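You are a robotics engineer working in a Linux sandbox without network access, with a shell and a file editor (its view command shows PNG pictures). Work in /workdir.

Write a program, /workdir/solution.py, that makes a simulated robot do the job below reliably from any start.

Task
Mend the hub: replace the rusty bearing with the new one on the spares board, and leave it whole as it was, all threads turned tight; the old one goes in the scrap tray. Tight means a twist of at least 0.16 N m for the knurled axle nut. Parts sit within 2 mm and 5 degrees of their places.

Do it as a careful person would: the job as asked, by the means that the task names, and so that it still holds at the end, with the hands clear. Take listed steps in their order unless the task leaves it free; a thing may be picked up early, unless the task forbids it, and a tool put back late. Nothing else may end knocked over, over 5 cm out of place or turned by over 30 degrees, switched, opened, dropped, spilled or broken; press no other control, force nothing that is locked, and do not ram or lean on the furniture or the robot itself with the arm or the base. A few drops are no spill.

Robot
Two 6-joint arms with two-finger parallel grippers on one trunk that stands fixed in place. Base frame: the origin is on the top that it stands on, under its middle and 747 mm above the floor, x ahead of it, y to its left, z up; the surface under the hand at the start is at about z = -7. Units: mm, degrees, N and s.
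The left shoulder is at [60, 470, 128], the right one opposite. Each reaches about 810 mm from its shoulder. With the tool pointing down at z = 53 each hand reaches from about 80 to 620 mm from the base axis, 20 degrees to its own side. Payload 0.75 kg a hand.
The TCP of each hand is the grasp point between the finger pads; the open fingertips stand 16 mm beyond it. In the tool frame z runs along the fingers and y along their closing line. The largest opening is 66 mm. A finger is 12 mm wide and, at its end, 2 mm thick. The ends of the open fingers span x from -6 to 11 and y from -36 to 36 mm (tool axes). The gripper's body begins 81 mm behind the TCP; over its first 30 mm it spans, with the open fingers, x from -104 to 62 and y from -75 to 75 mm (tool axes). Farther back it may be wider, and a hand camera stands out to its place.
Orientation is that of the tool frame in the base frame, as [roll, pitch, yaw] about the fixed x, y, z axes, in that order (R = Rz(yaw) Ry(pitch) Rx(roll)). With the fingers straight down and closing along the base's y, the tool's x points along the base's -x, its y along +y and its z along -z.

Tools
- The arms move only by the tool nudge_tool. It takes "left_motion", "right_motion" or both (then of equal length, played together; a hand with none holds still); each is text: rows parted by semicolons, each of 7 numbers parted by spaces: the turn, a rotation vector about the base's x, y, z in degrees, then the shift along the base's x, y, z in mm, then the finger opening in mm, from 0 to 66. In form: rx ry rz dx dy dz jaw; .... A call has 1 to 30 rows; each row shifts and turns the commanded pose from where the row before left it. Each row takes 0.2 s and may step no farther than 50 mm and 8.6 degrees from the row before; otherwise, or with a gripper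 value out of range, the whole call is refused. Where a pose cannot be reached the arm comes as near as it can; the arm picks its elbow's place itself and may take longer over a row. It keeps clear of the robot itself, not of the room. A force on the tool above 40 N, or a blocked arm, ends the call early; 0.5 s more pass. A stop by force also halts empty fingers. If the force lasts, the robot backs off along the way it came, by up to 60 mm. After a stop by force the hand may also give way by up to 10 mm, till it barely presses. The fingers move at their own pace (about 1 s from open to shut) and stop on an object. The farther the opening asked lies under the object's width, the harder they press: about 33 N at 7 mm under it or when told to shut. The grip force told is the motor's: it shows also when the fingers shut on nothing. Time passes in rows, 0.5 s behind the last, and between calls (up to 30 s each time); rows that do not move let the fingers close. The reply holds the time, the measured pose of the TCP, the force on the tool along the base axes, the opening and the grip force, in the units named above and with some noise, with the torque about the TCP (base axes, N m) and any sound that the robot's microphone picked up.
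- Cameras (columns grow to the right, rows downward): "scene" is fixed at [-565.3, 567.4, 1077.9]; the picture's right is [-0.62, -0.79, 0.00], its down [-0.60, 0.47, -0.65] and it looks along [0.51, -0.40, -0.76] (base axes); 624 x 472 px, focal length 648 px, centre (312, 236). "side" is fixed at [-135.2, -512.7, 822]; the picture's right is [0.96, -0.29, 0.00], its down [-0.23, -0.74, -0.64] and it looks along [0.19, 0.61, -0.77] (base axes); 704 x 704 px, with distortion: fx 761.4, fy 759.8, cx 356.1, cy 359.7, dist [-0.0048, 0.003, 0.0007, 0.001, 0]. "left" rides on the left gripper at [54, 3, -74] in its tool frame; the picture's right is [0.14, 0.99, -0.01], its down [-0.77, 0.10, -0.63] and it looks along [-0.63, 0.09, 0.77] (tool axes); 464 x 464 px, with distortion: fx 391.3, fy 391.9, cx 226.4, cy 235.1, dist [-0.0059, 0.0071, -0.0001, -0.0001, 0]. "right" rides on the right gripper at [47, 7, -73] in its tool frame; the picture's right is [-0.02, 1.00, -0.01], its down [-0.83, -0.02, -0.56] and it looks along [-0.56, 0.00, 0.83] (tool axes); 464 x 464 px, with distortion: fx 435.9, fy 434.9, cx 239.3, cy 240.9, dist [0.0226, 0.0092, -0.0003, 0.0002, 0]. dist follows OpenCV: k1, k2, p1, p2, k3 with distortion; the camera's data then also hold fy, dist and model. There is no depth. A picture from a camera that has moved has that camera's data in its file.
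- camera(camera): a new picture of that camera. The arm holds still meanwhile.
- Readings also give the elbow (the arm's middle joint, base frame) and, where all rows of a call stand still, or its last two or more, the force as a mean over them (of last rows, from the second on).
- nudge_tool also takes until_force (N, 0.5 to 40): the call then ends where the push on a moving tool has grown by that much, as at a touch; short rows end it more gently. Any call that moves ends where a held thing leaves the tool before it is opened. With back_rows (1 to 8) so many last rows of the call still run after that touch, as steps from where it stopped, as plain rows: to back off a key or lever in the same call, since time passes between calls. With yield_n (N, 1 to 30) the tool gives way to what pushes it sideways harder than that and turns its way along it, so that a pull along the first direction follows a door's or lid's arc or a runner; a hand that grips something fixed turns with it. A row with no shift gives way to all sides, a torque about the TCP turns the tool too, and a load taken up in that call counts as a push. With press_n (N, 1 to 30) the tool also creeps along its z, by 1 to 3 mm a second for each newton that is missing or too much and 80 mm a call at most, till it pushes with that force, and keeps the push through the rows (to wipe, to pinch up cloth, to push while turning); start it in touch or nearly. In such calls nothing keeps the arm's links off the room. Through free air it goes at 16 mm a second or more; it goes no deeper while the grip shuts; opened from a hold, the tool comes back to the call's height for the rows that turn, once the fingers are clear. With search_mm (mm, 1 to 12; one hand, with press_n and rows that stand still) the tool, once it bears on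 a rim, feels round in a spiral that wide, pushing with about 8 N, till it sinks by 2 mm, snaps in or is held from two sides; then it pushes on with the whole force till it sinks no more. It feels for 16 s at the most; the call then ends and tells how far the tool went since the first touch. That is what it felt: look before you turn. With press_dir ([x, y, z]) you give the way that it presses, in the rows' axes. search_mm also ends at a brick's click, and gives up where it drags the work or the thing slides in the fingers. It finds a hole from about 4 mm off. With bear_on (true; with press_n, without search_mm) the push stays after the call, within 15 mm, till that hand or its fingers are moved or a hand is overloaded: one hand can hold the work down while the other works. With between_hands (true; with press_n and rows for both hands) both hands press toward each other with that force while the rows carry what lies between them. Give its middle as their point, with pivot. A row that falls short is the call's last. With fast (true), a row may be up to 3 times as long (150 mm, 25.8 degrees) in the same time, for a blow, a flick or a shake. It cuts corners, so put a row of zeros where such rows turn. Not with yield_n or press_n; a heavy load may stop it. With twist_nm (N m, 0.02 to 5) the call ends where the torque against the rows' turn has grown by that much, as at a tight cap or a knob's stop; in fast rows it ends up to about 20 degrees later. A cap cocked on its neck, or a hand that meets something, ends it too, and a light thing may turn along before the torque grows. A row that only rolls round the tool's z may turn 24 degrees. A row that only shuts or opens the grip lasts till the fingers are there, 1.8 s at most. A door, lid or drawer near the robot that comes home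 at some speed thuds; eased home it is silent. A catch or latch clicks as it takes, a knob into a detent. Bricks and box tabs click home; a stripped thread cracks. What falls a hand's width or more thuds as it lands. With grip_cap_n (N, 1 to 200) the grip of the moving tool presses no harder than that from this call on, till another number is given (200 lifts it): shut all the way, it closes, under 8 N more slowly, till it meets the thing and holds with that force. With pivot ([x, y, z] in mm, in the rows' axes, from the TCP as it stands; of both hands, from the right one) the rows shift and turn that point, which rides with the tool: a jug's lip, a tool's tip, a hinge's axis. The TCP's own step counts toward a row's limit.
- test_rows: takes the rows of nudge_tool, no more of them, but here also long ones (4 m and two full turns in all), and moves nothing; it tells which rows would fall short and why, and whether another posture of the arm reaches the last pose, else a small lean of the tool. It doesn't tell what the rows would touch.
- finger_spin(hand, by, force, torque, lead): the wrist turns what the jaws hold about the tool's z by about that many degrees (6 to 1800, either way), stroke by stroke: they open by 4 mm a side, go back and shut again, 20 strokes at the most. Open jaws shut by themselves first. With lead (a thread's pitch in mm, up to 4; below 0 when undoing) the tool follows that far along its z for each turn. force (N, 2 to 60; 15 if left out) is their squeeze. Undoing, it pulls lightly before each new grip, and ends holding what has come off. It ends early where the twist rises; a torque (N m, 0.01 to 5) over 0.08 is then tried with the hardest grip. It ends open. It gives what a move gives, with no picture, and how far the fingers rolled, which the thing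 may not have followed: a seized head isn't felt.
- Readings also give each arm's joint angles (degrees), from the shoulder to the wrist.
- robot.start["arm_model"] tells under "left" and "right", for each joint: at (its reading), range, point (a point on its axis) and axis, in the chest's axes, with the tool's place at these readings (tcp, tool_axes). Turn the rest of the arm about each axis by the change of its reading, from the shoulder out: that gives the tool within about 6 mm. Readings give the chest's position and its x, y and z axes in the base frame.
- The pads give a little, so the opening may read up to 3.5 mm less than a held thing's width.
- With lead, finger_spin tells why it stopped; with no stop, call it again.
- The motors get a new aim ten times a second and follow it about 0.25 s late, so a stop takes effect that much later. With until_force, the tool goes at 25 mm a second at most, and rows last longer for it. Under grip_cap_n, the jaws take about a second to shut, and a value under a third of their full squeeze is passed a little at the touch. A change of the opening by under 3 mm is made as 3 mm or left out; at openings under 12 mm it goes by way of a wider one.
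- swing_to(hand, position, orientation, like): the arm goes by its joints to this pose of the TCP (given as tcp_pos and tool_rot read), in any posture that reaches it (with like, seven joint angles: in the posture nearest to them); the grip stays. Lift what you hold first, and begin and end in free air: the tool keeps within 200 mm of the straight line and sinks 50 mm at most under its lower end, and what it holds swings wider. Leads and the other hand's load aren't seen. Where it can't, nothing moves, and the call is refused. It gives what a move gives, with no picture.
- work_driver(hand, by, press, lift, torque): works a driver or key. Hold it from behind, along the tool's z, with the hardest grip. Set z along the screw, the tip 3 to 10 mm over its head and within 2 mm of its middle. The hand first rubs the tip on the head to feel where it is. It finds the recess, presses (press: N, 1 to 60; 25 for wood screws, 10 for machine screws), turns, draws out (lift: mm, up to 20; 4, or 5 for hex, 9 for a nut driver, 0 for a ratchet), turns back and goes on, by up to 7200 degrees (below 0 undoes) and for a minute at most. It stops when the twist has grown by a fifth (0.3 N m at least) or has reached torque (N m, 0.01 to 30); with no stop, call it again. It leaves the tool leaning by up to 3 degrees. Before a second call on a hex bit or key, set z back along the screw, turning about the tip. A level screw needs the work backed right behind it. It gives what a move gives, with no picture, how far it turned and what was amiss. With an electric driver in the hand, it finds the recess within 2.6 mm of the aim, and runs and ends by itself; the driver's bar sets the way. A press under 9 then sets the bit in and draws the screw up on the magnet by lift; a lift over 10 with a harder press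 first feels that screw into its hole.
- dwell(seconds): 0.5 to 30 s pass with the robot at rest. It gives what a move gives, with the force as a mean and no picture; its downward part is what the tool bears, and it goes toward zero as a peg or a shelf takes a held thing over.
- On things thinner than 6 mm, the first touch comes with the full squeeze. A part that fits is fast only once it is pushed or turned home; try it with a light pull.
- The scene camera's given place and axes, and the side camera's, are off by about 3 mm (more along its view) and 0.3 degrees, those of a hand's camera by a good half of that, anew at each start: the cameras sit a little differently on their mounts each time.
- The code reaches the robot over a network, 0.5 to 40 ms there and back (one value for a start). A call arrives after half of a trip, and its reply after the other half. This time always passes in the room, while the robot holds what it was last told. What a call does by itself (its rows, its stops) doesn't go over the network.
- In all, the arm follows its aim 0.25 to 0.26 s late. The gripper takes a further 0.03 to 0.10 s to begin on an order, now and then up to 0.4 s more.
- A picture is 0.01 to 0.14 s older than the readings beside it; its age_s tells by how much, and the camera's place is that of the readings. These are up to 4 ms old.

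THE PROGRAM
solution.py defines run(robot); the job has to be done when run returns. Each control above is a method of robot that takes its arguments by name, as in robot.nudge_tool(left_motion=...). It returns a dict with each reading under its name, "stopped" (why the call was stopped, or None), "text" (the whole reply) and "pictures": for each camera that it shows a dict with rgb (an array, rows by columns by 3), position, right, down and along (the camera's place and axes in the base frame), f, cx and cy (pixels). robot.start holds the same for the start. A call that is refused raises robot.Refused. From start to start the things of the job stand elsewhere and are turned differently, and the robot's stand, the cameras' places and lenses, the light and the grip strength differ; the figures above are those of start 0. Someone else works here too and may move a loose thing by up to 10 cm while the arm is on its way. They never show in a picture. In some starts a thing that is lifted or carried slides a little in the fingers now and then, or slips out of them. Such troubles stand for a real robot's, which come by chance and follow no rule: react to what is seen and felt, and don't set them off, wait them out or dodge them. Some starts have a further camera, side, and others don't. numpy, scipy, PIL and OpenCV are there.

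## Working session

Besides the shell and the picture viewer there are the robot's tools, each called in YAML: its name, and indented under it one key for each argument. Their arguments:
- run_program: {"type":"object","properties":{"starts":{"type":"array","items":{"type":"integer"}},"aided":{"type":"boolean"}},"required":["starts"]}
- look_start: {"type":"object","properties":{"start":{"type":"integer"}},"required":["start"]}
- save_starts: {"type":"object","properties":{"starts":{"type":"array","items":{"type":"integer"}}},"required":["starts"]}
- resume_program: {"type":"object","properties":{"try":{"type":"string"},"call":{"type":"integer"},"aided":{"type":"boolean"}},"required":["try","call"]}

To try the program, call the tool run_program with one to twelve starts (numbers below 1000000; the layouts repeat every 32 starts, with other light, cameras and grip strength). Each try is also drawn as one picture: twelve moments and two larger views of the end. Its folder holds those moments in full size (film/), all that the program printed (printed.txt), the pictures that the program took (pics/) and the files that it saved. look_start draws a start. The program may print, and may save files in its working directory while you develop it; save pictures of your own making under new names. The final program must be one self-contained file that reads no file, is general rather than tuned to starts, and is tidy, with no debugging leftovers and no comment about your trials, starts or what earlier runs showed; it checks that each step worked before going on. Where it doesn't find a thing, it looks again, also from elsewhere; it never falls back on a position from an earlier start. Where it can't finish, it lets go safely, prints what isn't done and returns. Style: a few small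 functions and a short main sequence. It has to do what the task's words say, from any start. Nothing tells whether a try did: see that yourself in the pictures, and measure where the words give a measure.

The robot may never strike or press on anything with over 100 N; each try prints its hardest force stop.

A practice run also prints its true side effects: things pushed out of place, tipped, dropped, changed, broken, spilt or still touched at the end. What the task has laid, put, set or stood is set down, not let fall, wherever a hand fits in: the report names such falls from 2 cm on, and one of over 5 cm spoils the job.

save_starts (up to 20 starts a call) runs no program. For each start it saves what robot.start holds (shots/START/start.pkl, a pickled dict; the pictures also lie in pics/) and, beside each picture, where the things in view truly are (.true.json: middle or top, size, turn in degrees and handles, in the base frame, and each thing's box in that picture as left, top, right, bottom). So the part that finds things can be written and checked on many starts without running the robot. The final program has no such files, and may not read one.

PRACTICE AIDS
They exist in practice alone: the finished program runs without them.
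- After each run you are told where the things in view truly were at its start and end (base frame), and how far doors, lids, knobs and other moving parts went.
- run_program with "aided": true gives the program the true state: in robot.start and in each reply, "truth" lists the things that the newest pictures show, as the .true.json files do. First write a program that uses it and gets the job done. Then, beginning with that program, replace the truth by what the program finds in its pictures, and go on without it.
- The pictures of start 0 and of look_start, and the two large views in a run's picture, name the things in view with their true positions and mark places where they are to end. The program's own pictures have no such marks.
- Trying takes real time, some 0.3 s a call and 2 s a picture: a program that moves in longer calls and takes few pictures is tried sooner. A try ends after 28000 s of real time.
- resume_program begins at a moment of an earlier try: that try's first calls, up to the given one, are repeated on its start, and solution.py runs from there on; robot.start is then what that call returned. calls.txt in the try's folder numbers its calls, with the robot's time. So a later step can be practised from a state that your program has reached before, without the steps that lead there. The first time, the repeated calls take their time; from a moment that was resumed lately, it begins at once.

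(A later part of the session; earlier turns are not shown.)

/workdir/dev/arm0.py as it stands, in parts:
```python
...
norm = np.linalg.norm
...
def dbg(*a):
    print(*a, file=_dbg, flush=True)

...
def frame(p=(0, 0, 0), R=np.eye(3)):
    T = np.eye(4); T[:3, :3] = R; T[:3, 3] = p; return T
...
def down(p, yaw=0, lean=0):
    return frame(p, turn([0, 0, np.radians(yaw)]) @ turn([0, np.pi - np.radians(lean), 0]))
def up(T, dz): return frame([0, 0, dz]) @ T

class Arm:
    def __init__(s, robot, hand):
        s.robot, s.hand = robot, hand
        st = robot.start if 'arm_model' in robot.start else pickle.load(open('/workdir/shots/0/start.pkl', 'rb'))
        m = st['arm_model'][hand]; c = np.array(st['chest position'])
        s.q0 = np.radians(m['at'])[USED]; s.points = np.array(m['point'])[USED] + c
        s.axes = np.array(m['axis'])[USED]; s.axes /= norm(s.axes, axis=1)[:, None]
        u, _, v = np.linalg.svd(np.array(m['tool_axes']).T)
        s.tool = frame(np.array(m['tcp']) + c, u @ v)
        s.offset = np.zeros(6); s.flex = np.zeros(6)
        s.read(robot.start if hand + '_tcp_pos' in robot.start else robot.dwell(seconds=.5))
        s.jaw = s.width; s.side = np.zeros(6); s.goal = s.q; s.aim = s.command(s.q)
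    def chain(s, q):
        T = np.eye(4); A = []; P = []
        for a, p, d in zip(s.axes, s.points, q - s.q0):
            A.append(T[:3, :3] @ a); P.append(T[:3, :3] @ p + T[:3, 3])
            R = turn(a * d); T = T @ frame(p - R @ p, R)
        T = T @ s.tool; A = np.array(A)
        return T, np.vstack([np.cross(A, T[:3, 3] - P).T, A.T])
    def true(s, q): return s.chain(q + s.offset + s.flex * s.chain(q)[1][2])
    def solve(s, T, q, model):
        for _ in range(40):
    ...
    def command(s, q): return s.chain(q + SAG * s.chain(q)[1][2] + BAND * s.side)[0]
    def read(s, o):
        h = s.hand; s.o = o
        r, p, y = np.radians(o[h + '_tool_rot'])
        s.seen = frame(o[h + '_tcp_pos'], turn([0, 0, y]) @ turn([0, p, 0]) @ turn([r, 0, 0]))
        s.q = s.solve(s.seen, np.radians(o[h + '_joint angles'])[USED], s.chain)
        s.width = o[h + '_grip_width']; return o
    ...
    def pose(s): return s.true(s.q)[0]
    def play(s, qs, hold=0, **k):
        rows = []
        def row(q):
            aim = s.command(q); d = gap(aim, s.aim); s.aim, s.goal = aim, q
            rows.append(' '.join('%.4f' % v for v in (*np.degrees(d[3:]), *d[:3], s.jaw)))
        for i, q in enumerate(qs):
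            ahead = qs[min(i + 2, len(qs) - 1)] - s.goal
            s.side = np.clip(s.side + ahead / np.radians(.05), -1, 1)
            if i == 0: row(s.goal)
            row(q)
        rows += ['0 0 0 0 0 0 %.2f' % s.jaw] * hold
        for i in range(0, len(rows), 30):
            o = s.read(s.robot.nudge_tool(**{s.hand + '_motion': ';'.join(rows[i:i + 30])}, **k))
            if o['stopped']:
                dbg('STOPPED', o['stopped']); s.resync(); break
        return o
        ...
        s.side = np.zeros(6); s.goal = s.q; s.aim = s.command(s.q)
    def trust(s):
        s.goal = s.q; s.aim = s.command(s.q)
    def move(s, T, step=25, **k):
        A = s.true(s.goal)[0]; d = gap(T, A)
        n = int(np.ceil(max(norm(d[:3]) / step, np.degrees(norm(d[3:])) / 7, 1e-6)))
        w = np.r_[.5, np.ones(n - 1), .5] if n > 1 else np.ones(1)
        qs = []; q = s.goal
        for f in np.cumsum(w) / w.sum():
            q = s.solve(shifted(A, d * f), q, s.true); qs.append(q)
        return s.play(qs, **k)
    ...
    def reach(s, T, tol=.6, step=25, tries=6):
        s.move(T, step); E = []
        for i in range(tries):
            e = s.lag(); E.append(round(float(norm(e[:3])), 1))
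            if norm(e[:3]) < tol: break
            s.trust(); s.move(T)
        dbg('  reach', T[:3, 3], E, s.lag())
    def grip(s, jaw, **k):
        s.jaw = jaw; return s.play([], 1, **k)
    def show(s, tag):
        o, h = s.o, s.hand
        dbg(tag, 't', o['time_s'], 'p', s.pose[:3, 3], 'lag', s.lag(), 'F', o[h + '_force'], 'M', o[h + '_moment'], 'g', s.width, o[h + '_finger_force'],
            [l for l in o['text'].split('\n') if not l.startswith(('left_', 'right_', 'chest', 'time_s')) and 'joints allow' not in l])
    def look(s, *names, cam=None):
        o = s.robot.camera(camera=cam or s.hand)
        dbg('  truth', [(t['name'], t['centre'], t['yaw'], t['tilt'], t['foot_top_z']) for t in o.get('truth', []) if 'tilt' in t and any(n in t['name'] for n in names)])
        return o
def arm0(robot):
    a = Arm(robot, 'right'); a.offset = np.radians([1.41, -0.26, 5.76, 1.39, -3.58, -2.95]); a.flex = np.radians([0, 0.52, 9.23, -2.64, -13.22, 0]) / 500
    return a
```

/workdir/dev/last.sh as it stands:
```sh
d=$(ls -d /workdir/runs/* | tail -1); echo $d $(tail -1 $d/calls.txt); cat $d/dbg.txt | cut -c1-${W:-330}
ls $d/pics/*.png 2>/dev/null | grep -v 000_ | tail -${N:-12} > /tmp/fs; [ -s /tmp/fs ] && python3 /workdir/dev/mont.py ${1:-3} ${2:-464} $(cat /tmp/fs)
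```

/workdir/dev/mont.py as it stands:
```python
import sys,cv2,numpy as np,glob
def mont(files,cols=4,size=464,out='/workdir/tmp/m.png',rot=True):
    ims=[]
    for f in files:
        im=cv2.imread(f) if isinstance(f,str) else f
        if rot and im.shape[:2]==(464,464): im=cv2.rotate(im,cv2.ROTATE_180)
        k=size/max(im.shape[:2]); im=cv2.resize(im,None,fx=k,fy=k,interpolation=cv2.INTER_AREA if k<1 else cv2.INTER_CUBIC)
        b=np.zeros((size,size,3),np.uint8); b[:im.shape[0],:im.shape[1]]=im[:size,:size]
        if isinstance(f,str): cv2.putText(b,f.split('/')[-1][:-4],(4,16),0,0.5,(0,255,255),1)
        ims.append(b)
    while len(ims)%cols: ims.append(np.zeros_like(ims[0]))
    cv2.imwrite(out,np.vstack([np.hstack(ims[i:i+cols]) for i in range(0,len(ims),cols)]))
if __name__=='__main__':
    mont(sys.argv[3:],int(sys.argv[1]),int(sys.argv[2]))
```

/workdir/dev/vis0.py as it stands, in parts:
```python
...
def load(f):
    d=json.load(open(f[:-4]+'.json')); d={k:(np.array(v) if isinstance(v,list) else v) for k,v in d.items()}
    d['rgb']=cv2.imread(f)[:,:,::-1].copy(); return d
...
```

```bash
cd /workdir && ls runs/011_start0/film; python3 - <<'EOF'
import sys,os,pickle; os.chdir('/workdir/tmp'); sys.path.insert(0,'/workdir/dev')
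from arm0 import *
D=pickle.load(open('/workdir/runs/011_start0/D.pkl','rb'))
Q=np.degrees([d[0] for d in D]); print(Q[54:58]); print(Q[Q[:,1]<-20])
EOF
python3 dev/mont.py 2 640 start0/pics/000_scene.png $(ls runs/011_start0/film/*.png | tail -5 | head -3)
```

```text
00_81s.png
01_100s.png
02_113s.png
03_134s.png
04_159s.png
05_189s.png
06_211s.png
07_249s.png
08_293s.png
09_348s.png
10_389s.png
11_444s.png
[[ 75.58  30.74  46.48   5.72 120.52  41.93]
 [ 78.74   0.03  94.01 -11.57  77.    41.97]
 [ 60.32 -30.49 120.96   0.19  75.55  21.05]
 [ 66.06  22.77  60.98   5.45  99.13 -22.62]]
[[ 41.45 -22.49 135.88  -1.16  69.75  45.51]
 [ 64.82 -26.12 115.89  -1.21  94.14  47.48]
 [ 40.63 -22.8  133.98  -1.12  71.91   6.63]
 [ 41.22 -20.34 140.32  -1.07  62.92  54.17]
 [ 59.46 -23.77 133.97  -1.17  73.48 -39.56]
 [ 60.32 -30.49 120.96   0.19  75.55  21.05]
 [ 32.89 -21.86 133.75  17.1   78.21 -44.55]
 [ 37.11 -31.44 143.55  10.07  64.69 -23.  ]
 [ 80.9  -21.39 109.81 -11.75  81.77  69.21]]
```

View /workdir/tmp/m.png

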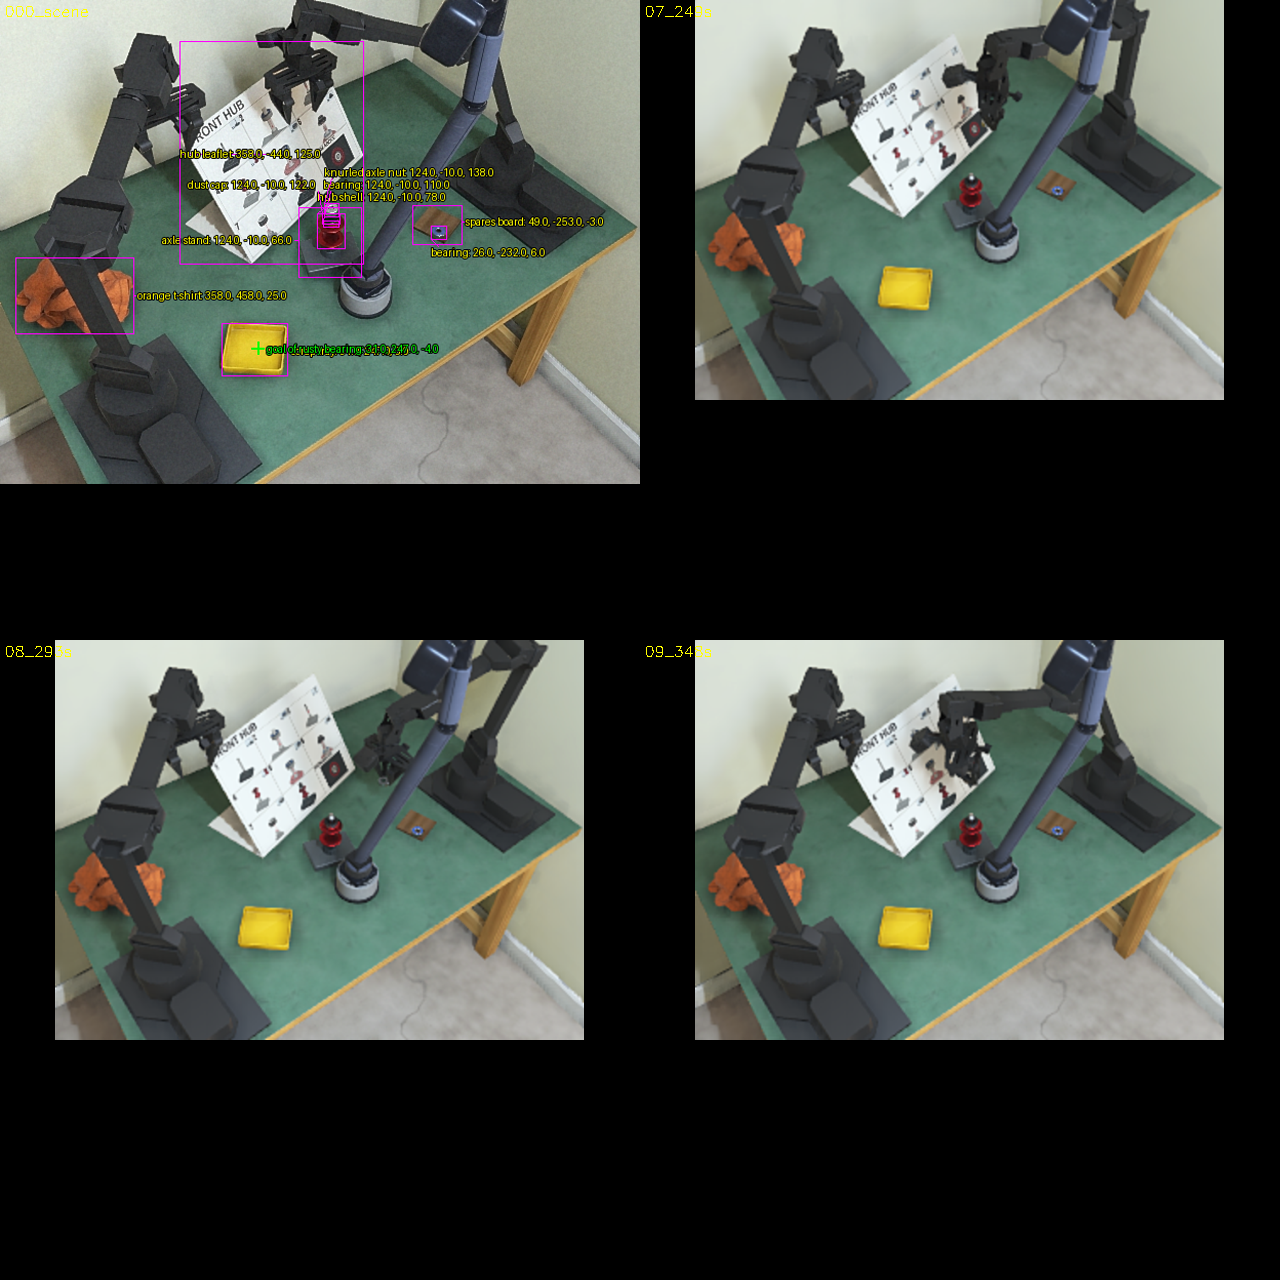

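```bash
cd /workdir && python3 - <<'EOF'
s=open('dev/arm0.py').read()
s=s.replace("s.flex = np.zeros(6)","s.base = np.zeros(3)").replace("    def true(s, q): return s.chain(q + s.offset + s.flex * s.chain(q)[1][2])","    def true(s, q):\n        T, J = s.chain(q + s.offset); return frame(s.base) @ T, J")
s=s[:s.index('def arm0')]+'''def arm0(robot):
    a = Arm(robot, 'right'); a.offset = np.radians([-0.29,-0.06,-0.55,1.09,-3.4,-2.5]); a.base = np.array([-14.9,-1.95,-2.23])
    return a
'''
s=s.replace("""    def trust(s):
        s.goal = s.q; s.aim = s.command(s.q)""","""    def trust(s, gain=1):
        s.goal = s.goal + gain * (s.q - s.goal); s.aim = s.command(s.goal)""")
s=s.replace("s.side = np.clip(s.side + ahead / np.radians(.05), -1, 1)","s.side = np.clip(s.side + ahead / np.radians(.15), -1, 1)")
s=s.replace("""        o, h = s.o, s.hand
""","""        o, h = s.o, s.hand
        if names: dbg('     ', [(t['name'][:9], t['centre'], t['yaw'], t['tilt']) for t in o.get('truth', []) if 'tilt' in t and any(n in t['name'] for n in names)])
""").replace("def show(s, tag):","def show(s, tag, *names):")
open('dev/arm0.py','w').write(s)
EOF
cat > dev/e9.py <<'EOF'
def run(robot):
    a = arm0(robot); a.jaw = 22; N = ('nut', 'stand', 'cap', 'bearing', 'shell', 'spacer'); Z = -7.3; S = .989; H = (117, -12)
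    a.move(up(a.pose, -5), 3); a.show('down', 'nut'); a.grip(45); a.show('open', 'nut'); a.move(up(a.pose, 40)); a.look('nut')
    def take(name, z, w, spot):
        a.move(down([*a.pose[:2, 3], 200])); a.jaw = w + 16
        a.reach(down([*H, 185])); a.look(name)
        a.reach(down([*H, Z + z * S + 16]), step=8); a.grip(w - 8); a.show('grip', name)
        a.move(down([*H, 150 + 25 + 16]), 6); a.show('lifted', name, 'stand'); a.look(name)
    def put(name, spot, z):
        a.move(down([*spot, a.pose[2, 3]])); a.reach(down([*spot, Z + z + 30]), tol=1.5); a.move(down([*spot, Z + z + 15]), 3); a.show('put', name)
        a.grip(a.width + 15); a.move(up(a.pose, 40)); a.look(name)
    take('cap', 128.5, 20, None); put('cap', (215, -250), 4.5)
    take('bearing', 119, 32, None); put('bearing', (160, -230), 5)
    a.move(down([*a.pose[:2, 3], 200])); a.reach(down([*H, 185])); a.look(*N)
EOF
cat dev/arm0.py dev/e9.py > solution.py
```

```text
(no output)
```

resume_program:
  try: "010_start0"
  call: 95
  aided: true

```text
start 0: the program ran to its end; ended at 191 s after 56 calls; force stops 0; side effects: none; picture: runs/012_start0/film.png
truly, at the start (base frame, mm): axle stand middle [124.0, -10.0, 66.0], turned -114.0 degrees; bearing middle [26.0, -232.0, 6.0], turned -92.0 degrees; hub shell middle [124.0, -10.0, 78.0], turned -114.0 degrees; bearing middle [124.0, -10.0, 110.0], turned -114.0 degrees; dust cap middle [124.0, -10.0, 122.0], turned -114.0 degrees; knurled axle nut middle [124.0, -10.0, 138.0], turned 176.0 degrees; scrap tray top [31.0, 247.0, -4.0], turned 138.0 degrees; hub leaflet middle [358.0, -44.0, 125.0], turned -74.0 degrees; orange t-shirt middle [358.0, 458.0, 25.0], its own corners (two of the hem, then the upper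 outer ends) [[348.0, 544.0, -6.0], [362.0, 466.0, -6.0], [257.0, 415.0, -6.0], [435.0, 511.0, -6.0]], the middle of its top edge [325.0, 370.0, -5.0], 21% lying open; scrap tray middle [31.0, 247.0, 3.0], turned -42.0 degrees; spares board middle [49.0, -253.0, -3.0], turned -74.0 degrees
truly, at the end (base frame, mm): axle stand middle [117.0, -12.0, 66.0], turned -107.0 degrees; bearing middle [26.0, -232.0, 6.0], turned -92.0 degrees; spacer tube middle [117.0, -12.0, 78.0], turned -100.0 degrees; hub shell middle [117.0, -12.0, 78.0], turned -127.0 degrees; bearing middle [160.0, -230.0, -3.0], turned -106.0 degrees; dust cap middle [217.0, -249.0, -1.0], turned -33.0 degrees; knurled axle nut middle [209.0, -192.0, -2.0], turned -22.0 degrees; scrap tray top [31.0, 247.0, -4.0], turned 138.0 degrees; hub leaflet middle [358.0, -44.0, 125.0], turned -74.0 degrees; spares board middle [49.0, -253.0, -3.0], turned -74.0 degrees; scrap tray middle [31.0, 247.0, 3.0], turned -42.0 degrees; orange t-shirt middle [358.0, 458.0, 25.0], its own corners (two of the hem, then the upper outer ends) [[348.0, 544.0, -6.0], [362.0, 466.0, -6.0], [257.0, 415.0, -6.0], [435.0, 511.0, -6.0]], the middle of its top edge [325.0, 370.0, -5.0], 21% lying open
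```

```bash
cd /workdir && bash dev/last.sh 4
```

```text
/workdir/runs/012_start0 151 190.5 s camera
      [('knurled a', [209.0, -193.0, 8.0], -24.0, 6)]
down t 117.3 p [ 201.56 -193.99    8.05] lag [-0.7  -1.28  2.76 -0.1   0.    0.09] F [-2.0, -1.5, 29.0] M [-0.47, 0.25, -0.01] g 23.7 6.9 []
      [('knurled a', [209.0, -192.0, -2.0], -22.0, 0)]
open t 118.9 p [ 201.8  -185.31    9.4 ] lag [-0.45  7.39  4.11  1.94 -0.76  0.17] F [-1.1, 2.9, 15.0] M [-0.13, -0.02, 0.05] g 42.9 0.0 []
  truth [('knurled axle nut', [209.0, -192.0, -2.0], -22.0, 0, [-7.0, 4.0])]
  reach [117. -12. 185.] [4.3, 0.6] [-0.18  0.3  -0.44 -0.2  -0.03 -0.28]
  truth [('dust cap', [117.0, -12.0, 122.0], -33.0, 0, [115.0, 128.0])]
  reach [117.   -12.   135.79] [1.4, 1.8, 2.8, 0.9, 0.3] [-0.16  0.2  -0.1   0.02  0.23 -0.25]
      [('dust cap', [117.0, -12.0, 122.0], -33.0, 0)]
grip t 133.9 p [117.16 -12.2  135.81] lag [ 0.16 -0.2   0.02  0.12  0.22 -0.25] F [1.9, 12.2, -0.4] M [0.2, -0.12, -0.02] g 18.9 32.7 []
      [('axle stan', [117.0, -12.0, 66.0], -107.0, 0), ('dust cap', [118.0, -13.0, 178.0], -33.0, 0)]
lifted t 136.8 p [117.16 -12.76 191.95] lag [ 0.16 -0.76  0.95  0.12  0.25 -0.36] F [-0.3, -1.5, -5.2] M [0.29, 0.0, -0.01] g 18.9 33.3 []
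  truth [('dust cap', [118.0, -13.0, 178.0], -33.0, 0, [172.0, 184.0])]
  reach [ 215.  -250.    27.2] [4.6, 1.6, 1.6, 1.2] [ 0.78  0.45  0.76 -0.14  0.06  0.07]
      [('dust cap', [217.0, -249.0, -1.0], -33.0, 0)]
put t 147.1 p [ 216.48 -249.14   14.04] lag [ 1.48  0.86  1.84  0.12 -0.18  0.01] F [1.9, 0.2, 10.3] M [-0.18, 0.3, -0.05] g 18.9 32.3 []
  truth [('dust cap', [217.0, -249.0, -1.0], -33.0, 0, [-7.0, 5.0])]
  reach [117. -12. 185.] [2.3, 0.6] [ 0.04 -0.    0.59 -0.09  0.04 -0.08]
  truth [('bearing', [26.0, -232.0, 6.0], -92.0, 0, [1.0, 11.0]), ('bearing', [117.0, -12.0, 110.0], -107.0, 0, [105.0, 115.0])]
  reach [117.   -12.   126.39] [0.8, 1.5, 2.6, 0.8, 0.3] [-0.18  0.18 -0.15 -0.1  -0.08  0.02]
      [('bearing', [26.0, -232.0, 6.0], -92.0, 0), ('bearing', [117.0, -12.0, 110.0], -107.0, 0)]
grip t 163.6 p [117.13 -12.12 125.94] lag [ 0.13 -0.12 -0.45 -0.1  -0.08  0.01] F [0.9, 6.1, 0.6] M [0.15, -0.15, 0.0] g 30.1 26.0 []
      [('axle stan', [117.0, -12.0, 66.0], -107.0, 0), ('bearing', [26.0, -232.0, 6.0], -92.0, 0), ('bearing', [117.0, -12.0, 173.0], -107.0, 0)]
lifted t 166.8 p [116.84 -11.15 188.55] lag [-0.16  0.85 -2.45 -0.28  0.13  0.24] F [-0.1, 2.6, -8.5] M [0.23, -0.13, 0.0] g 30.1 26.0 []
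  truth [('bearing', [26.0, -232.0, 6.0], -92.0, 0, [1.0, 11.0]), ('bearing', [117.0, -12.0, 173.0], -107.0, 0, [168.0, 178.0])]
  reach [ 160.  -230.    27.7] [3.5, 2.1, 2.0, 3.1, 1.0] [0.59 0.68 0.46 0.41 0.12 0.12]
      [('bearing', [26.0, -232.0, 6.0], -92.0, 0), ('bearing', [160.0, -230.0, -2.0], -106.0, 0)]
put t 177.6 p [ 160.35 -230.35   13.77] lag [ 0.35 -0.35  1.07  0.09  0.19  0.08] F [-1.0, -1.0, 12.5] M [-0.35, 0.01, 0.04] g 30.1 25.8 []
  truth [('bearing', [26.0, -232.0, 6.0], -92.0, 0, [1.0, 11.0]), ('bearing', [160.0, -230.0, -3.0], -106.0, 0, [-7.0, 2.0])]
  reach [117. -12. 185.] [1.7, 0.6, 1.3, 0.9, 0.9, 1.1] [-0.28  0.71 -0.66  0.1  -0.05 -0.19]
  truth [('axle stand', [117.0, -12.0, 66.0], -107.0, 0, [-7.0, 139.0]), ('bearing', [26.0, -232.0, 6.0], -92.0, 0, [1.0, 11.0]), ('spacer tube', [117.0, -12.0, 78.0], -100.0, 0, [50.0, 105.0]), ('hub shell', [117.0, -12.0, 78.0], -127.0, 0, [46.0, 109.0]), ('bearing', [160.0, -230.0, -3.0], -106.0, 0, [-7.0, 2.0]), ('dust cap',
```

View /workdir/tmp/m.png

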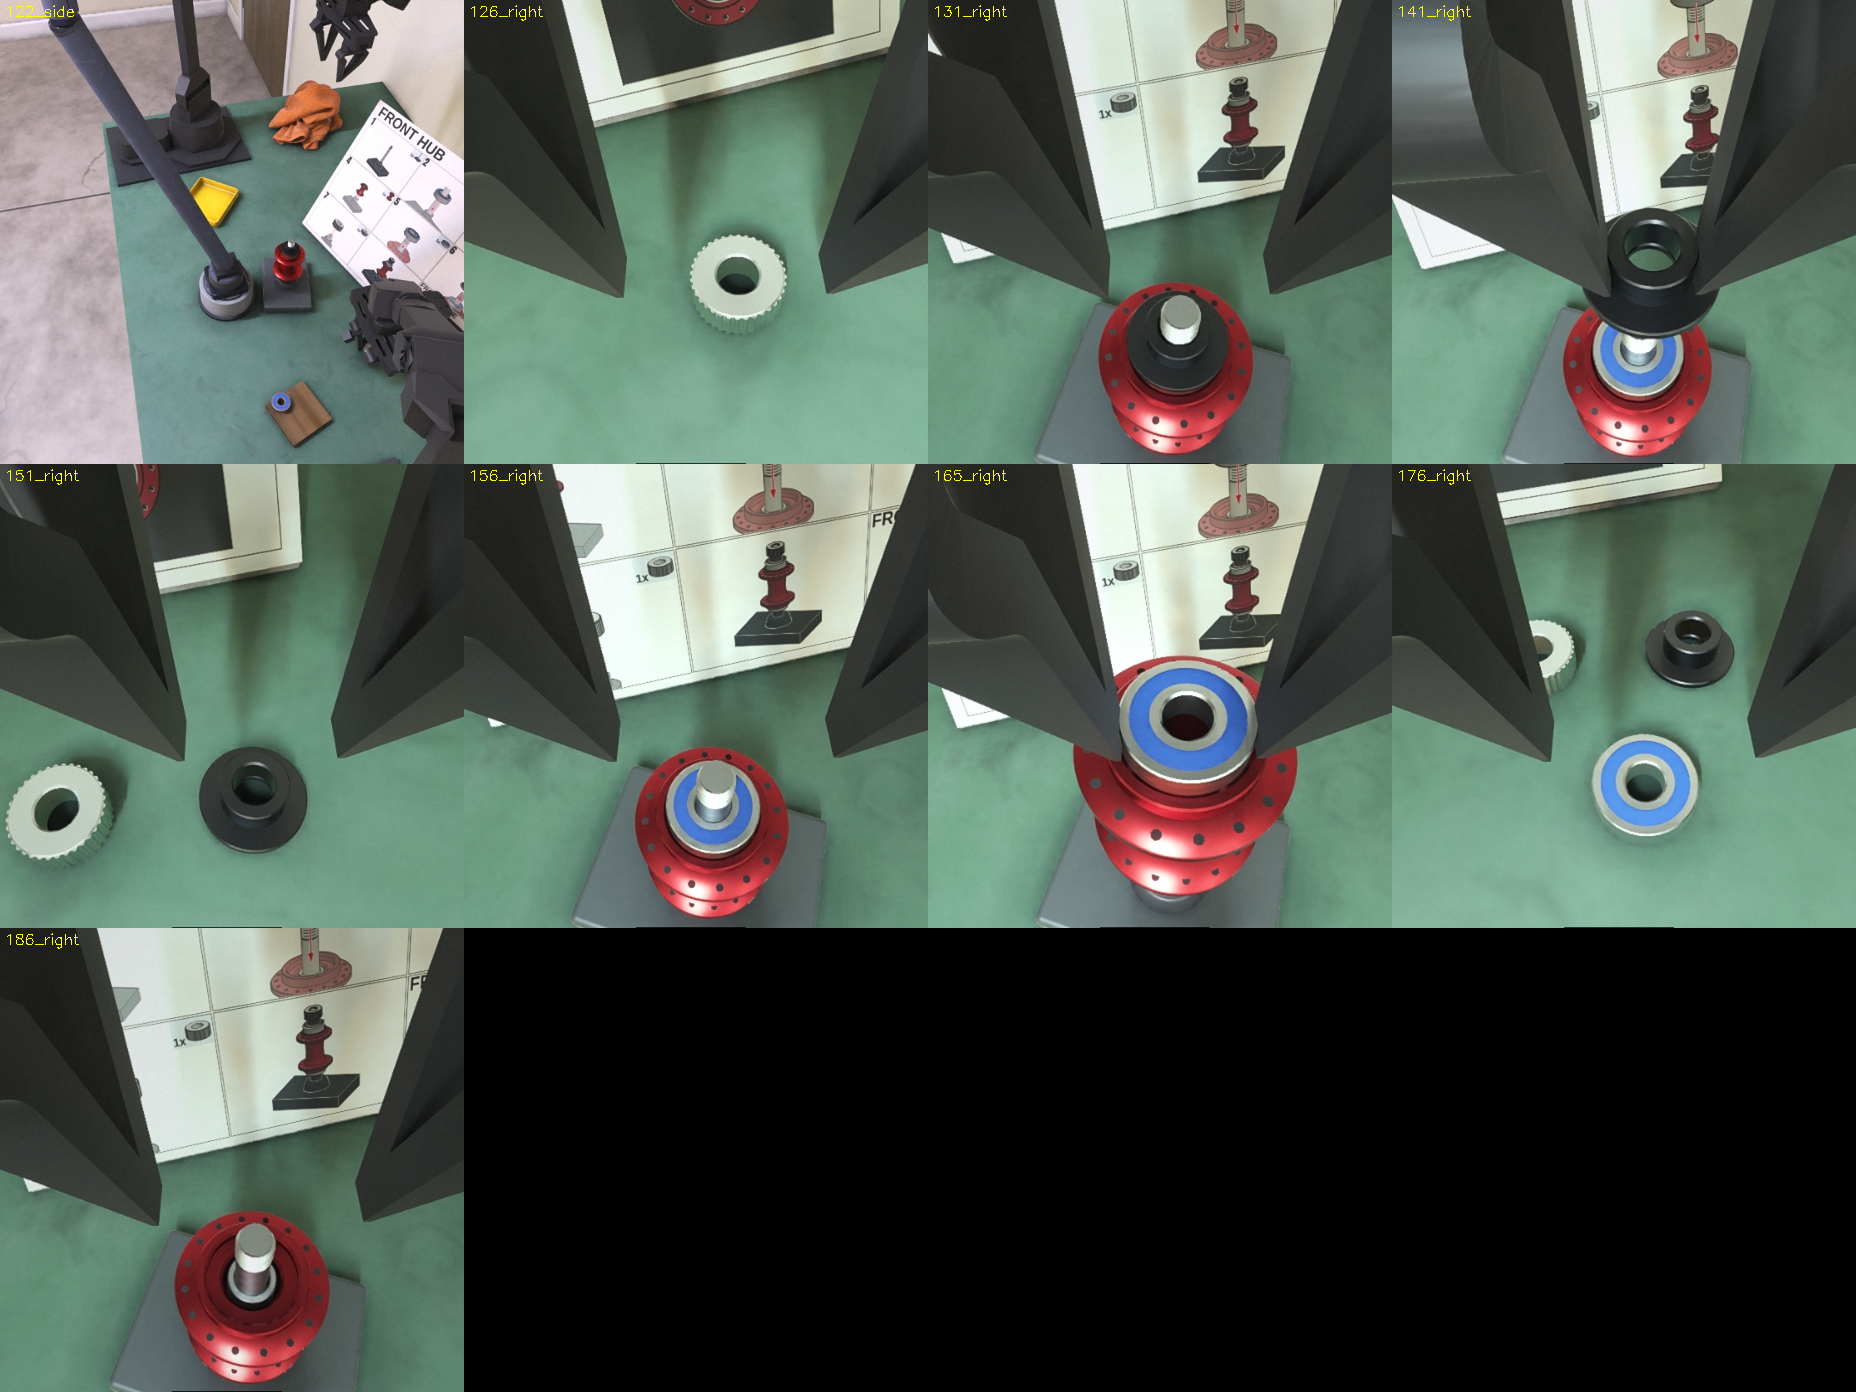

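```bash
cd /workdir && awk '$2>152 && $2<170' runs/012_start0/calls.txt | tr '\n' ';'; cat > dev/e10.py <<'EOF'
def run(robot):
    a = arm0(robot); N = ('stand', 'bearing', 'shell', 'spacer'); Z = -7.3; S = .989; H = (117, -12)
    for tip in (121, 119.5):
        a.jaw = 48; a.reach(down([*H, 150])); a.move(down([*H, Z + tip * S + 16]), step=6); a.show('at'); a.grip(26); a.look(); a.show('grip', *N)
        for i in range(4):
            a.move(up(a.true(a.goal)[0], 3), 2); a.show('lift', *N)
        a.look(); a.look(cam='side')
        a.move(down([*H, Z + tip * S + 16]), step=3); a.show('back', *N); a.grip(48)
EOF
cat dev/arm0.py dev/e10.py > solution.py
```

```text
122 154.7 s nudge_tool;123 155.6 s nudge_tool;124 155.6 s camera;125 158.2 s nudge_tool;126 159.1 s nudge_tool;127 160.0 s nudge_tool;128 161.0 s nudge_tool;129 161.9 s nudge_tool;130 163.6 s nudge_tool;131 166.8 s nudge_tool;132 166.8 s camera;133 169.6 s nudge_tool;
```

resume_program:
  try: "012_start0"
  call: 124
  aided: true

```text
start 0: the program ran to its end; ended at 192 s after 36 calls; force stops 0; side effects: the hand isn't clear of hub bearing; picture: runs/013_start0/film.png
truly, at the start (base frame, mm): axle stand middle [124.0, -10.0, 66.0], turned -114.0 degrees; bearing middle [26.0, -232.0, 6.0], turned -92.0 degrees; hub shell middle [124.0, -10.0, 78.0], turned -114.0 degrees; bearing middle [124.0, -10.0, 110.0], turned -114.0 degrees; dust cap middle [124.0, -10.0, 122.0], turned -114.0 degrees; knurled axle nut middle [124.0, -10.0, 138.0], turned 176.0 degrees; scrap tray top [31.0, 247.0, -4.0], turned 138.0 degrees; hub leaflet middle [358.0, -44.0, 125.0], turned -74.0 degrees; orange t-shirt middle [358.0, 458.0, 25.0], its own corners (two of the hem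, then the upper outer ends) [[348.0, 544.0, -6.0], [362.0, 466.0, -6.0], [257.0, 415.0, -6.0], [435.0, 511.0, -6.0]], the middle of its top edge [325.0, 370.0, -5.0], 21% lying open; scrap tray middle [31.0, 247.0, 3.0], turned -42.0 degrees; spares board middle [49.0, -253.0, -3.0], turned -74.0 degrees
truly, at the end (base frame, mm): axle stand middle [117.0, -12.0, 66.0], turned -107.0 degrees; bearing middle [26.0, -232.0, 6.0], turned -92.0 degrees; hub shell middle [117.0, -12.0, 78.0], turned -101.0 degrees; bearing middle [117.0, -12.0, 110.0], turned -101.0 degrees; dust cap middle [217.0, -249.0, -1.0], turned -33.0 degrees; knurled axle nut middle [209.0, -192.0, -2.0], turned -22.0 degrees; rusty bearing middle [117.0, -12.0, 45.0], turned -105.0 degrees; scrap tray top [31.0, 247.0, -4.0], turned 138.0 degrees; hub leaflet middle [358.0, -44.0, 125.0], turned -74.0 degrees; spares board middle [49.0, -253.0, -3.0], turned -74.0 degrees; scrap tray middle [31.0, 247.0, 3.0], turned -42.0 degrees; orange t-shirt middle [358.0, 458.0, 25.0], its own corners (two of the hem, then the upper outer ends) [[348.0, 544.0, -6.0], [362.0, 466.0, -6.0], [257.0, 415.0, -6.0], [435.0, 511.0, -6.0]], the middle of its top edge [325.0, 370.0, -5.0], 21% lying open
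```

```bash
cd /workdir && N=6 bash dev/last.sh 3 | sed "s/('bearing', \[26.0, -232.0, 6.0\], -92.0, 0), //; s/('axle stan', \[117.0, -12.0, 66.0\], -107.0, 0), //"
```

```text
/workdir/runs/013_start0 160 192.3 s nudge_tool
  reach [117. -12. 150.] [4.7, 5.8, 1.4, 2.1, 2.5, 1.8] [ 0.64 -0.55  1.21  0.02  0.32 -0.2 ]
at t 164.3 p [117.91 -12.74 129.63] lag [ 0.91 -0.74  1.26  0.22  0.3  -0.17] F [-0.3, 1.6, 5.2] M [-0.25, -0.08, 0.03] g 47.7 0.1 []
  truth []
      [('hub shell', [117.0, -12.0, 78.0], -102.0, 0), ('bearing', [117.0, -12.0, 110.0], -102.0, 0)]
grip t 166.0 p [117.02 -12.22 127.94] lag [ 0.02 -0.22 -0.43  0.23  0.52 -0.58] F [-0.1, -0.6, 1.6] M [0.15, 0.11, -0.04] g 30.1 19.1 []
      [('hub shell', [117.0, -12.0, 81.0], -102.0, 0), ('bearing', [117.0, -12.0, 113.0], -102.0, 0)]
lift t 167.3 p [116.9  -12.05 130.89] lag [-0.1  -0.05 -0.48  0.03  0.53 -0.46] F [-1.7, -5.4, -7.2] M [0.33, 0.1, -0.02] g 30.1 19.2 []
      [('hub shell', [117.0, -12.0, 82.0], -102.0, 0), ('bearing', [117.0, -12.0, 115.0], -102.0, 0)]
lift t 168.7 p [116.89 -11.97 132.67] lag [-0.11  0.03 -1.7  -0.07  0.54 -0.45] F [-1.2, -1.8, -7.8] M [0.26, 0.0, -0.02] g 30.1 19.1 []
      [('hub shell', [117.0, -13.0, 85.0], -102.0, 0), ('bearing', [117.0, -12.0, 118.0], -102.0, 0)]
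lift t 170.0 p [116.88 -12.2  135.15] lag [-0.12 -0.2  -2.22 -0.17  0.54 -0.45] F [-1.6, -0.6, -8.3] M [0.25, -0.02, -0.04] g 30.1 19.5 []
      [('hub shell', [117.0, -13.0, 87.0], -102.0, 0), ('bearing', [117.0, -12.0, 120.0], -102.0, 0)]
lift t 171.3 p [116.98 -12.12 137.63] lag [-0.02 -0.12 -2.74 -0.27  0.55 -0.43] F [-0.5, -0.7, -8.3] M [0.19, -0.03, -0.06] g 30.1 19.3 []
  truth []
  truth []
      [('hub shell', [117.0, -12.0, 78.0], -102.0, 0), ('bearing', [117.0, -12.0, 110.0], -102.0, 0), ('rusty bea', [117.0, -12.0, 45.0], -105.0, 0)]
back t 173.3 p [116.91 -12.12 127.81] lag [-0.09 -0.12 -0.56  0.13  0.52 -0.47] F [-1.2, -3.0, 2.9] M [0.03, 0.05, 0.01] g 30.1 19.1 []
  reach [117. -12. 150.] [3.1, 1.7, 1.5, 2.0, 1.0, 1.7] [ 1.24 -0.15  1.35  0.22  0.1  -0.  ]
at t 182.6 p [118.32 -11.73 129.07] lag [ 1.32  0.27  2.19  0.42  0.18 -0.08] F [-0.3, 1.1, 4.6] M [-0.29, -0.1, -0.01] g 48.0 0.1 []
  truth []
      [('hub shell', [117.0, -12.0, 78.0], -102.0, 0), ('bearing', [117.0, -12.0, 110.0], -102.0, 0), ('rusty bea', [117.0, -12.0, 45.0], -105.0, 0)]
grip t 184.2 p [118.22 -11.63 128.27] lag [ 1.22  0.37  1.39  0.42  0.18 -0.08] F [0.6, 5.7, 7.0] M [-0.35, -0.05, 0.0] g 30.1 18.9 []
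      [('hub shell', [117.0, -12.0, 81.0], -101.0, 0), ('bearing', [117.0, -12.0, 114.0], -101.0, 0), ('rusty bea', [117.0, -12.0, 45.0], -105.0, 0)]
lift t 185.6 p [118.42 -12.36 131.51] lag [ 1.42 -0.36  1.62  0.12  0.29 -0.06] F [-1.3, -7.2, -6.0] M [0.26, -0.14, -0.01] g 30.1 19.0 []
      [('hub shell', [117.0, -12.0, 83.0], -101.0, 0), ('bearing', [117.0, -12.0, 116.0], -101.0, 0), ('rusty bea', [117.0, -12.0, 45.0], -105.0, 0)]
lift t 186.9 p [118.1  -12.08 133.49] lag [ 1.1  -0.08  0.6   0.02  0.3  -0.06] F [0.1, -3.7, -6.5] M [0.23, 0.05, -0.03] g 30.1 18.9 []
      [('hub shell', [117.0, -13.0, 84.0], -101.0, 0), ('bearing', [117.0, -12.0, 117.0], -101.0, 0), ('rusty bea', [117.0, -12.0, 45.0], -105.0, 0)]
lift t 188.2 p [117.99 -12.09 134.49] lag [ 0.99 -0.09 -1.4   0.02  0.3  -0.05] F [0.5, -1.0, -7.9] M [0.3, 0.03, 0.01] g 30.1 19.7 []
      [('hub shell', [117.0, -13.0, 87.0], -101.0, 0), ('bearing', [117.0, -12.0, 120.0], -101.0, 0), ('rusty bea', [117.0, -12.0, 45.0], -105.0, 0)]
lift t 189.6 p [118.39 -12.12 137.37] lag [ 1.39 -0.12 -1.52 -0.08  0.3  -0.04] F [-0.1, 0.6, -8.1] M [0.3, 0.0, -0.03] g 30.1 19.7 []
  truth []
  truth []
      [('hub shell', [117.0, -12.0, 78.0], -101.0, 0), ('bearing', [117.0, -12.0, 110.0], -101.0, 0), ('rusty bea', [117.0, -12.0, 45.0], -105.0, 0)]
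back t 191.4 p [118.54 -12.32 128.15] lag [ 1.54 -0.32  1.27  0.32  0.28 -0.08] F [0.5, 4.0, 6.0] M [-0.3, 0.06, -0.03] g 30.1 19.3 []
```

View /workdir/tmp/m.png

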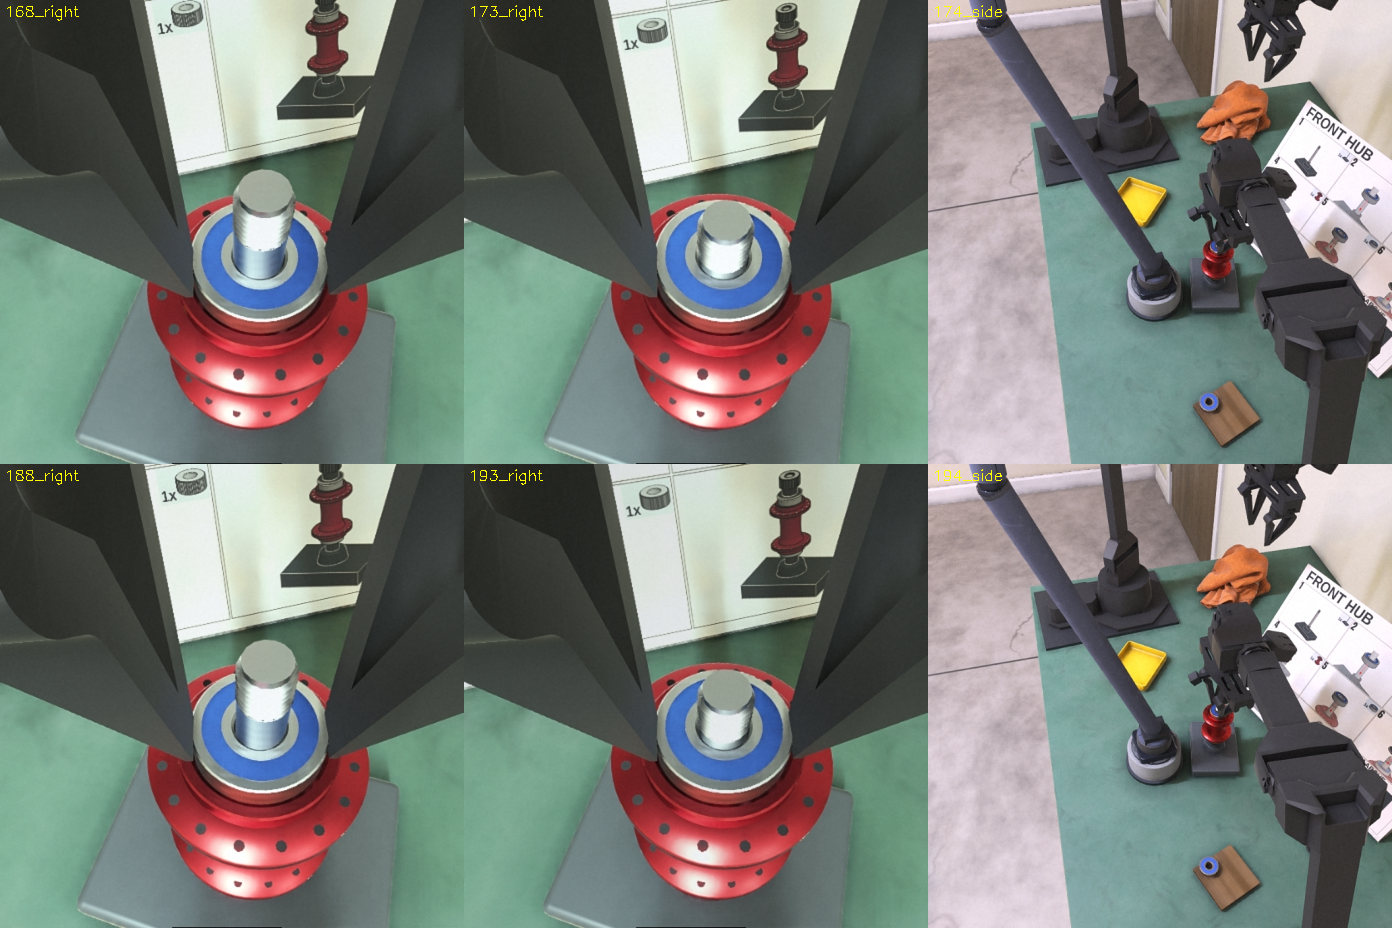

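```bash
cd /workdir && python3 - <<'EOF'
s=open('dev/arm0.py').read()
s=s.replace("s.trust(); s.move(T)","s.trust(1 if norm(e[:3]) > 2.5 else .6); s.move(T)")
s=s.replace("if 'tilt' in t and any(n in t['name'] for n in names)]","if 'tilt' in t and any(n in t['name'] for n in names) and t['centre'][:2] != [26, -232]]")
open('dev/arm0.py','w').write(s)
EOF
cat > dev/e11.py <<'EOF'
def run(robot):
    a = arm0(robot); N = ('stand', 'rusty', 'shell', 'spacer'); Z = -7.3; S = .989; H = (117, -12)
    def take(name, z, w, lift):
        a.move(down([*a.pose[:2, 3], 200])); a.jaw = w + 16
        a.reach(down([*H, 185]), tol=1); a.look(name)
        a.reach(down([*H, Z + z * S + 16]), step=8, tol=1); a.grip(w - 6); a.show('grip', name); a.look()
        for i in range(3):
            a.move(up(a.true(a.goal)[0], lift / 3), 6); a.show('lifted', *N)
        a.look(name)
    def put(name, spot, z):
        a.move(down([*spot, a.pose[2, 3]])); a.reach(down([*spot, Z + z + 30]), tol=1.5); a.move(down([*spot, Z + z + 15]), 3); a.show('put', name)
        a.grip(a.width + 15); a.move(up(a.pose, 40)); a.look(name)
    take('shell', 112, 39, 105); put('shell', (120, -135), 57)
    take('spacer', 102, 17, 105); put('spacer', (200, -110), 44)
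    a.move(down([*a.pose[:2, 3], 200])); a.jaw = 60; a.reach(down([*H, 185]), tol=1); a.look(*N)
    for z in (130, 90):
        a.move(down([*H, z]), 8); a.look()
    a.look(cam='side')
EOF
cat dev/arm0.py dev/e11.py > solution.py
```

```text
(no output)
```

resume_program:
  try: "012_start0"
  call: 151
  aided: true

```text
start 0: the program ran to its end; ended at 264 s after 62 calls; force stops 0; side effects: none; picture: runs/014_start0/film.png
truly, at the start (base frame, mm): axle stand middle [124.0, -10.0, 66.0], turned -114.0 degrees; bearing middle [26.0, -232.0, 6.0], turned -92.0 degrees; hub shell middle [124.0, -10.0, 78.0], turned -114.0 degrees; bearing middle [124.0, -10.0, 110.0], turned -114.0 degrees; dust cap middle [124.0, -10.0, 122.0], turned -114.0 degrees; knurled axle nut middle [124.0, -10.0, 138.0], turned 176.0 degrees; scrap tray top [31.0, 247.0, -4.0], turned 138.0 degrees; hub leaflet middle [358.0, -44.0, 125.0], turned -74.0 degrees; orange t-shirt middle [358.0, 458.0, 25.0], its own corners (two of the hem, then the upper outer ends) [[348.0, 544.0, -6.0], [362.0, 466.0, -6.0], [257.0, 415.0, -6.0], [435.0, 511.0, -6.0]], the middle of its top edge [325.0, 370.0, -5.0], 21% lying open; scrap tray middle [31.0, 247.0, 3.0], turned -42.0 degrees; spares board middle [49.0, -253.0, -3.0], turned -74.0 degrees
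truly, at the end (base frame, mm): axle stand middle [117.0, -12.0, 66.0], turned -107.0 degrees; bearing middle [26.0, -232.0, 6.0], turned -92.0 degrees; hub shell middle [116.0, -134.0, 24.0], turned -127.0 degrees; bearing middle [160.0, -230.0, -3.0], turned -106.0 degrees; dust cap middle [217.0, -249.0, -1.0], turned -33.0 degrees; knurled axle nut middle [209.0, -192.0, -2.0], turned -22.0 degrees; rusty bearing middle [117.0, -12.0, 45.0], turned -105.0 degrees; scrap tray top [31.0, 247.0, -4.0], turned 138.0 degrees; hub leaflet middle [358.0, -44.0, 125.0], turned -74.0 degrees; spares board middle [49.0, -253.0, -3.0], turned -74.0 degrees; scrap tray middle [31.0, 247.0, 3.0], turned -42.0 degrees; orange t-shirt middle [358.0, 458.0, 25.0], its own corners (two of the hem, then the upper outer ends) [[348.0, 544.0, -6.0], [362.0, 466.0, -6.0], [257.0, 415.0, -6.0], [435.0, 511.0, -6.0]], the middle of its top edge [325.0, 370.0, -5.0], 21% lying open
```

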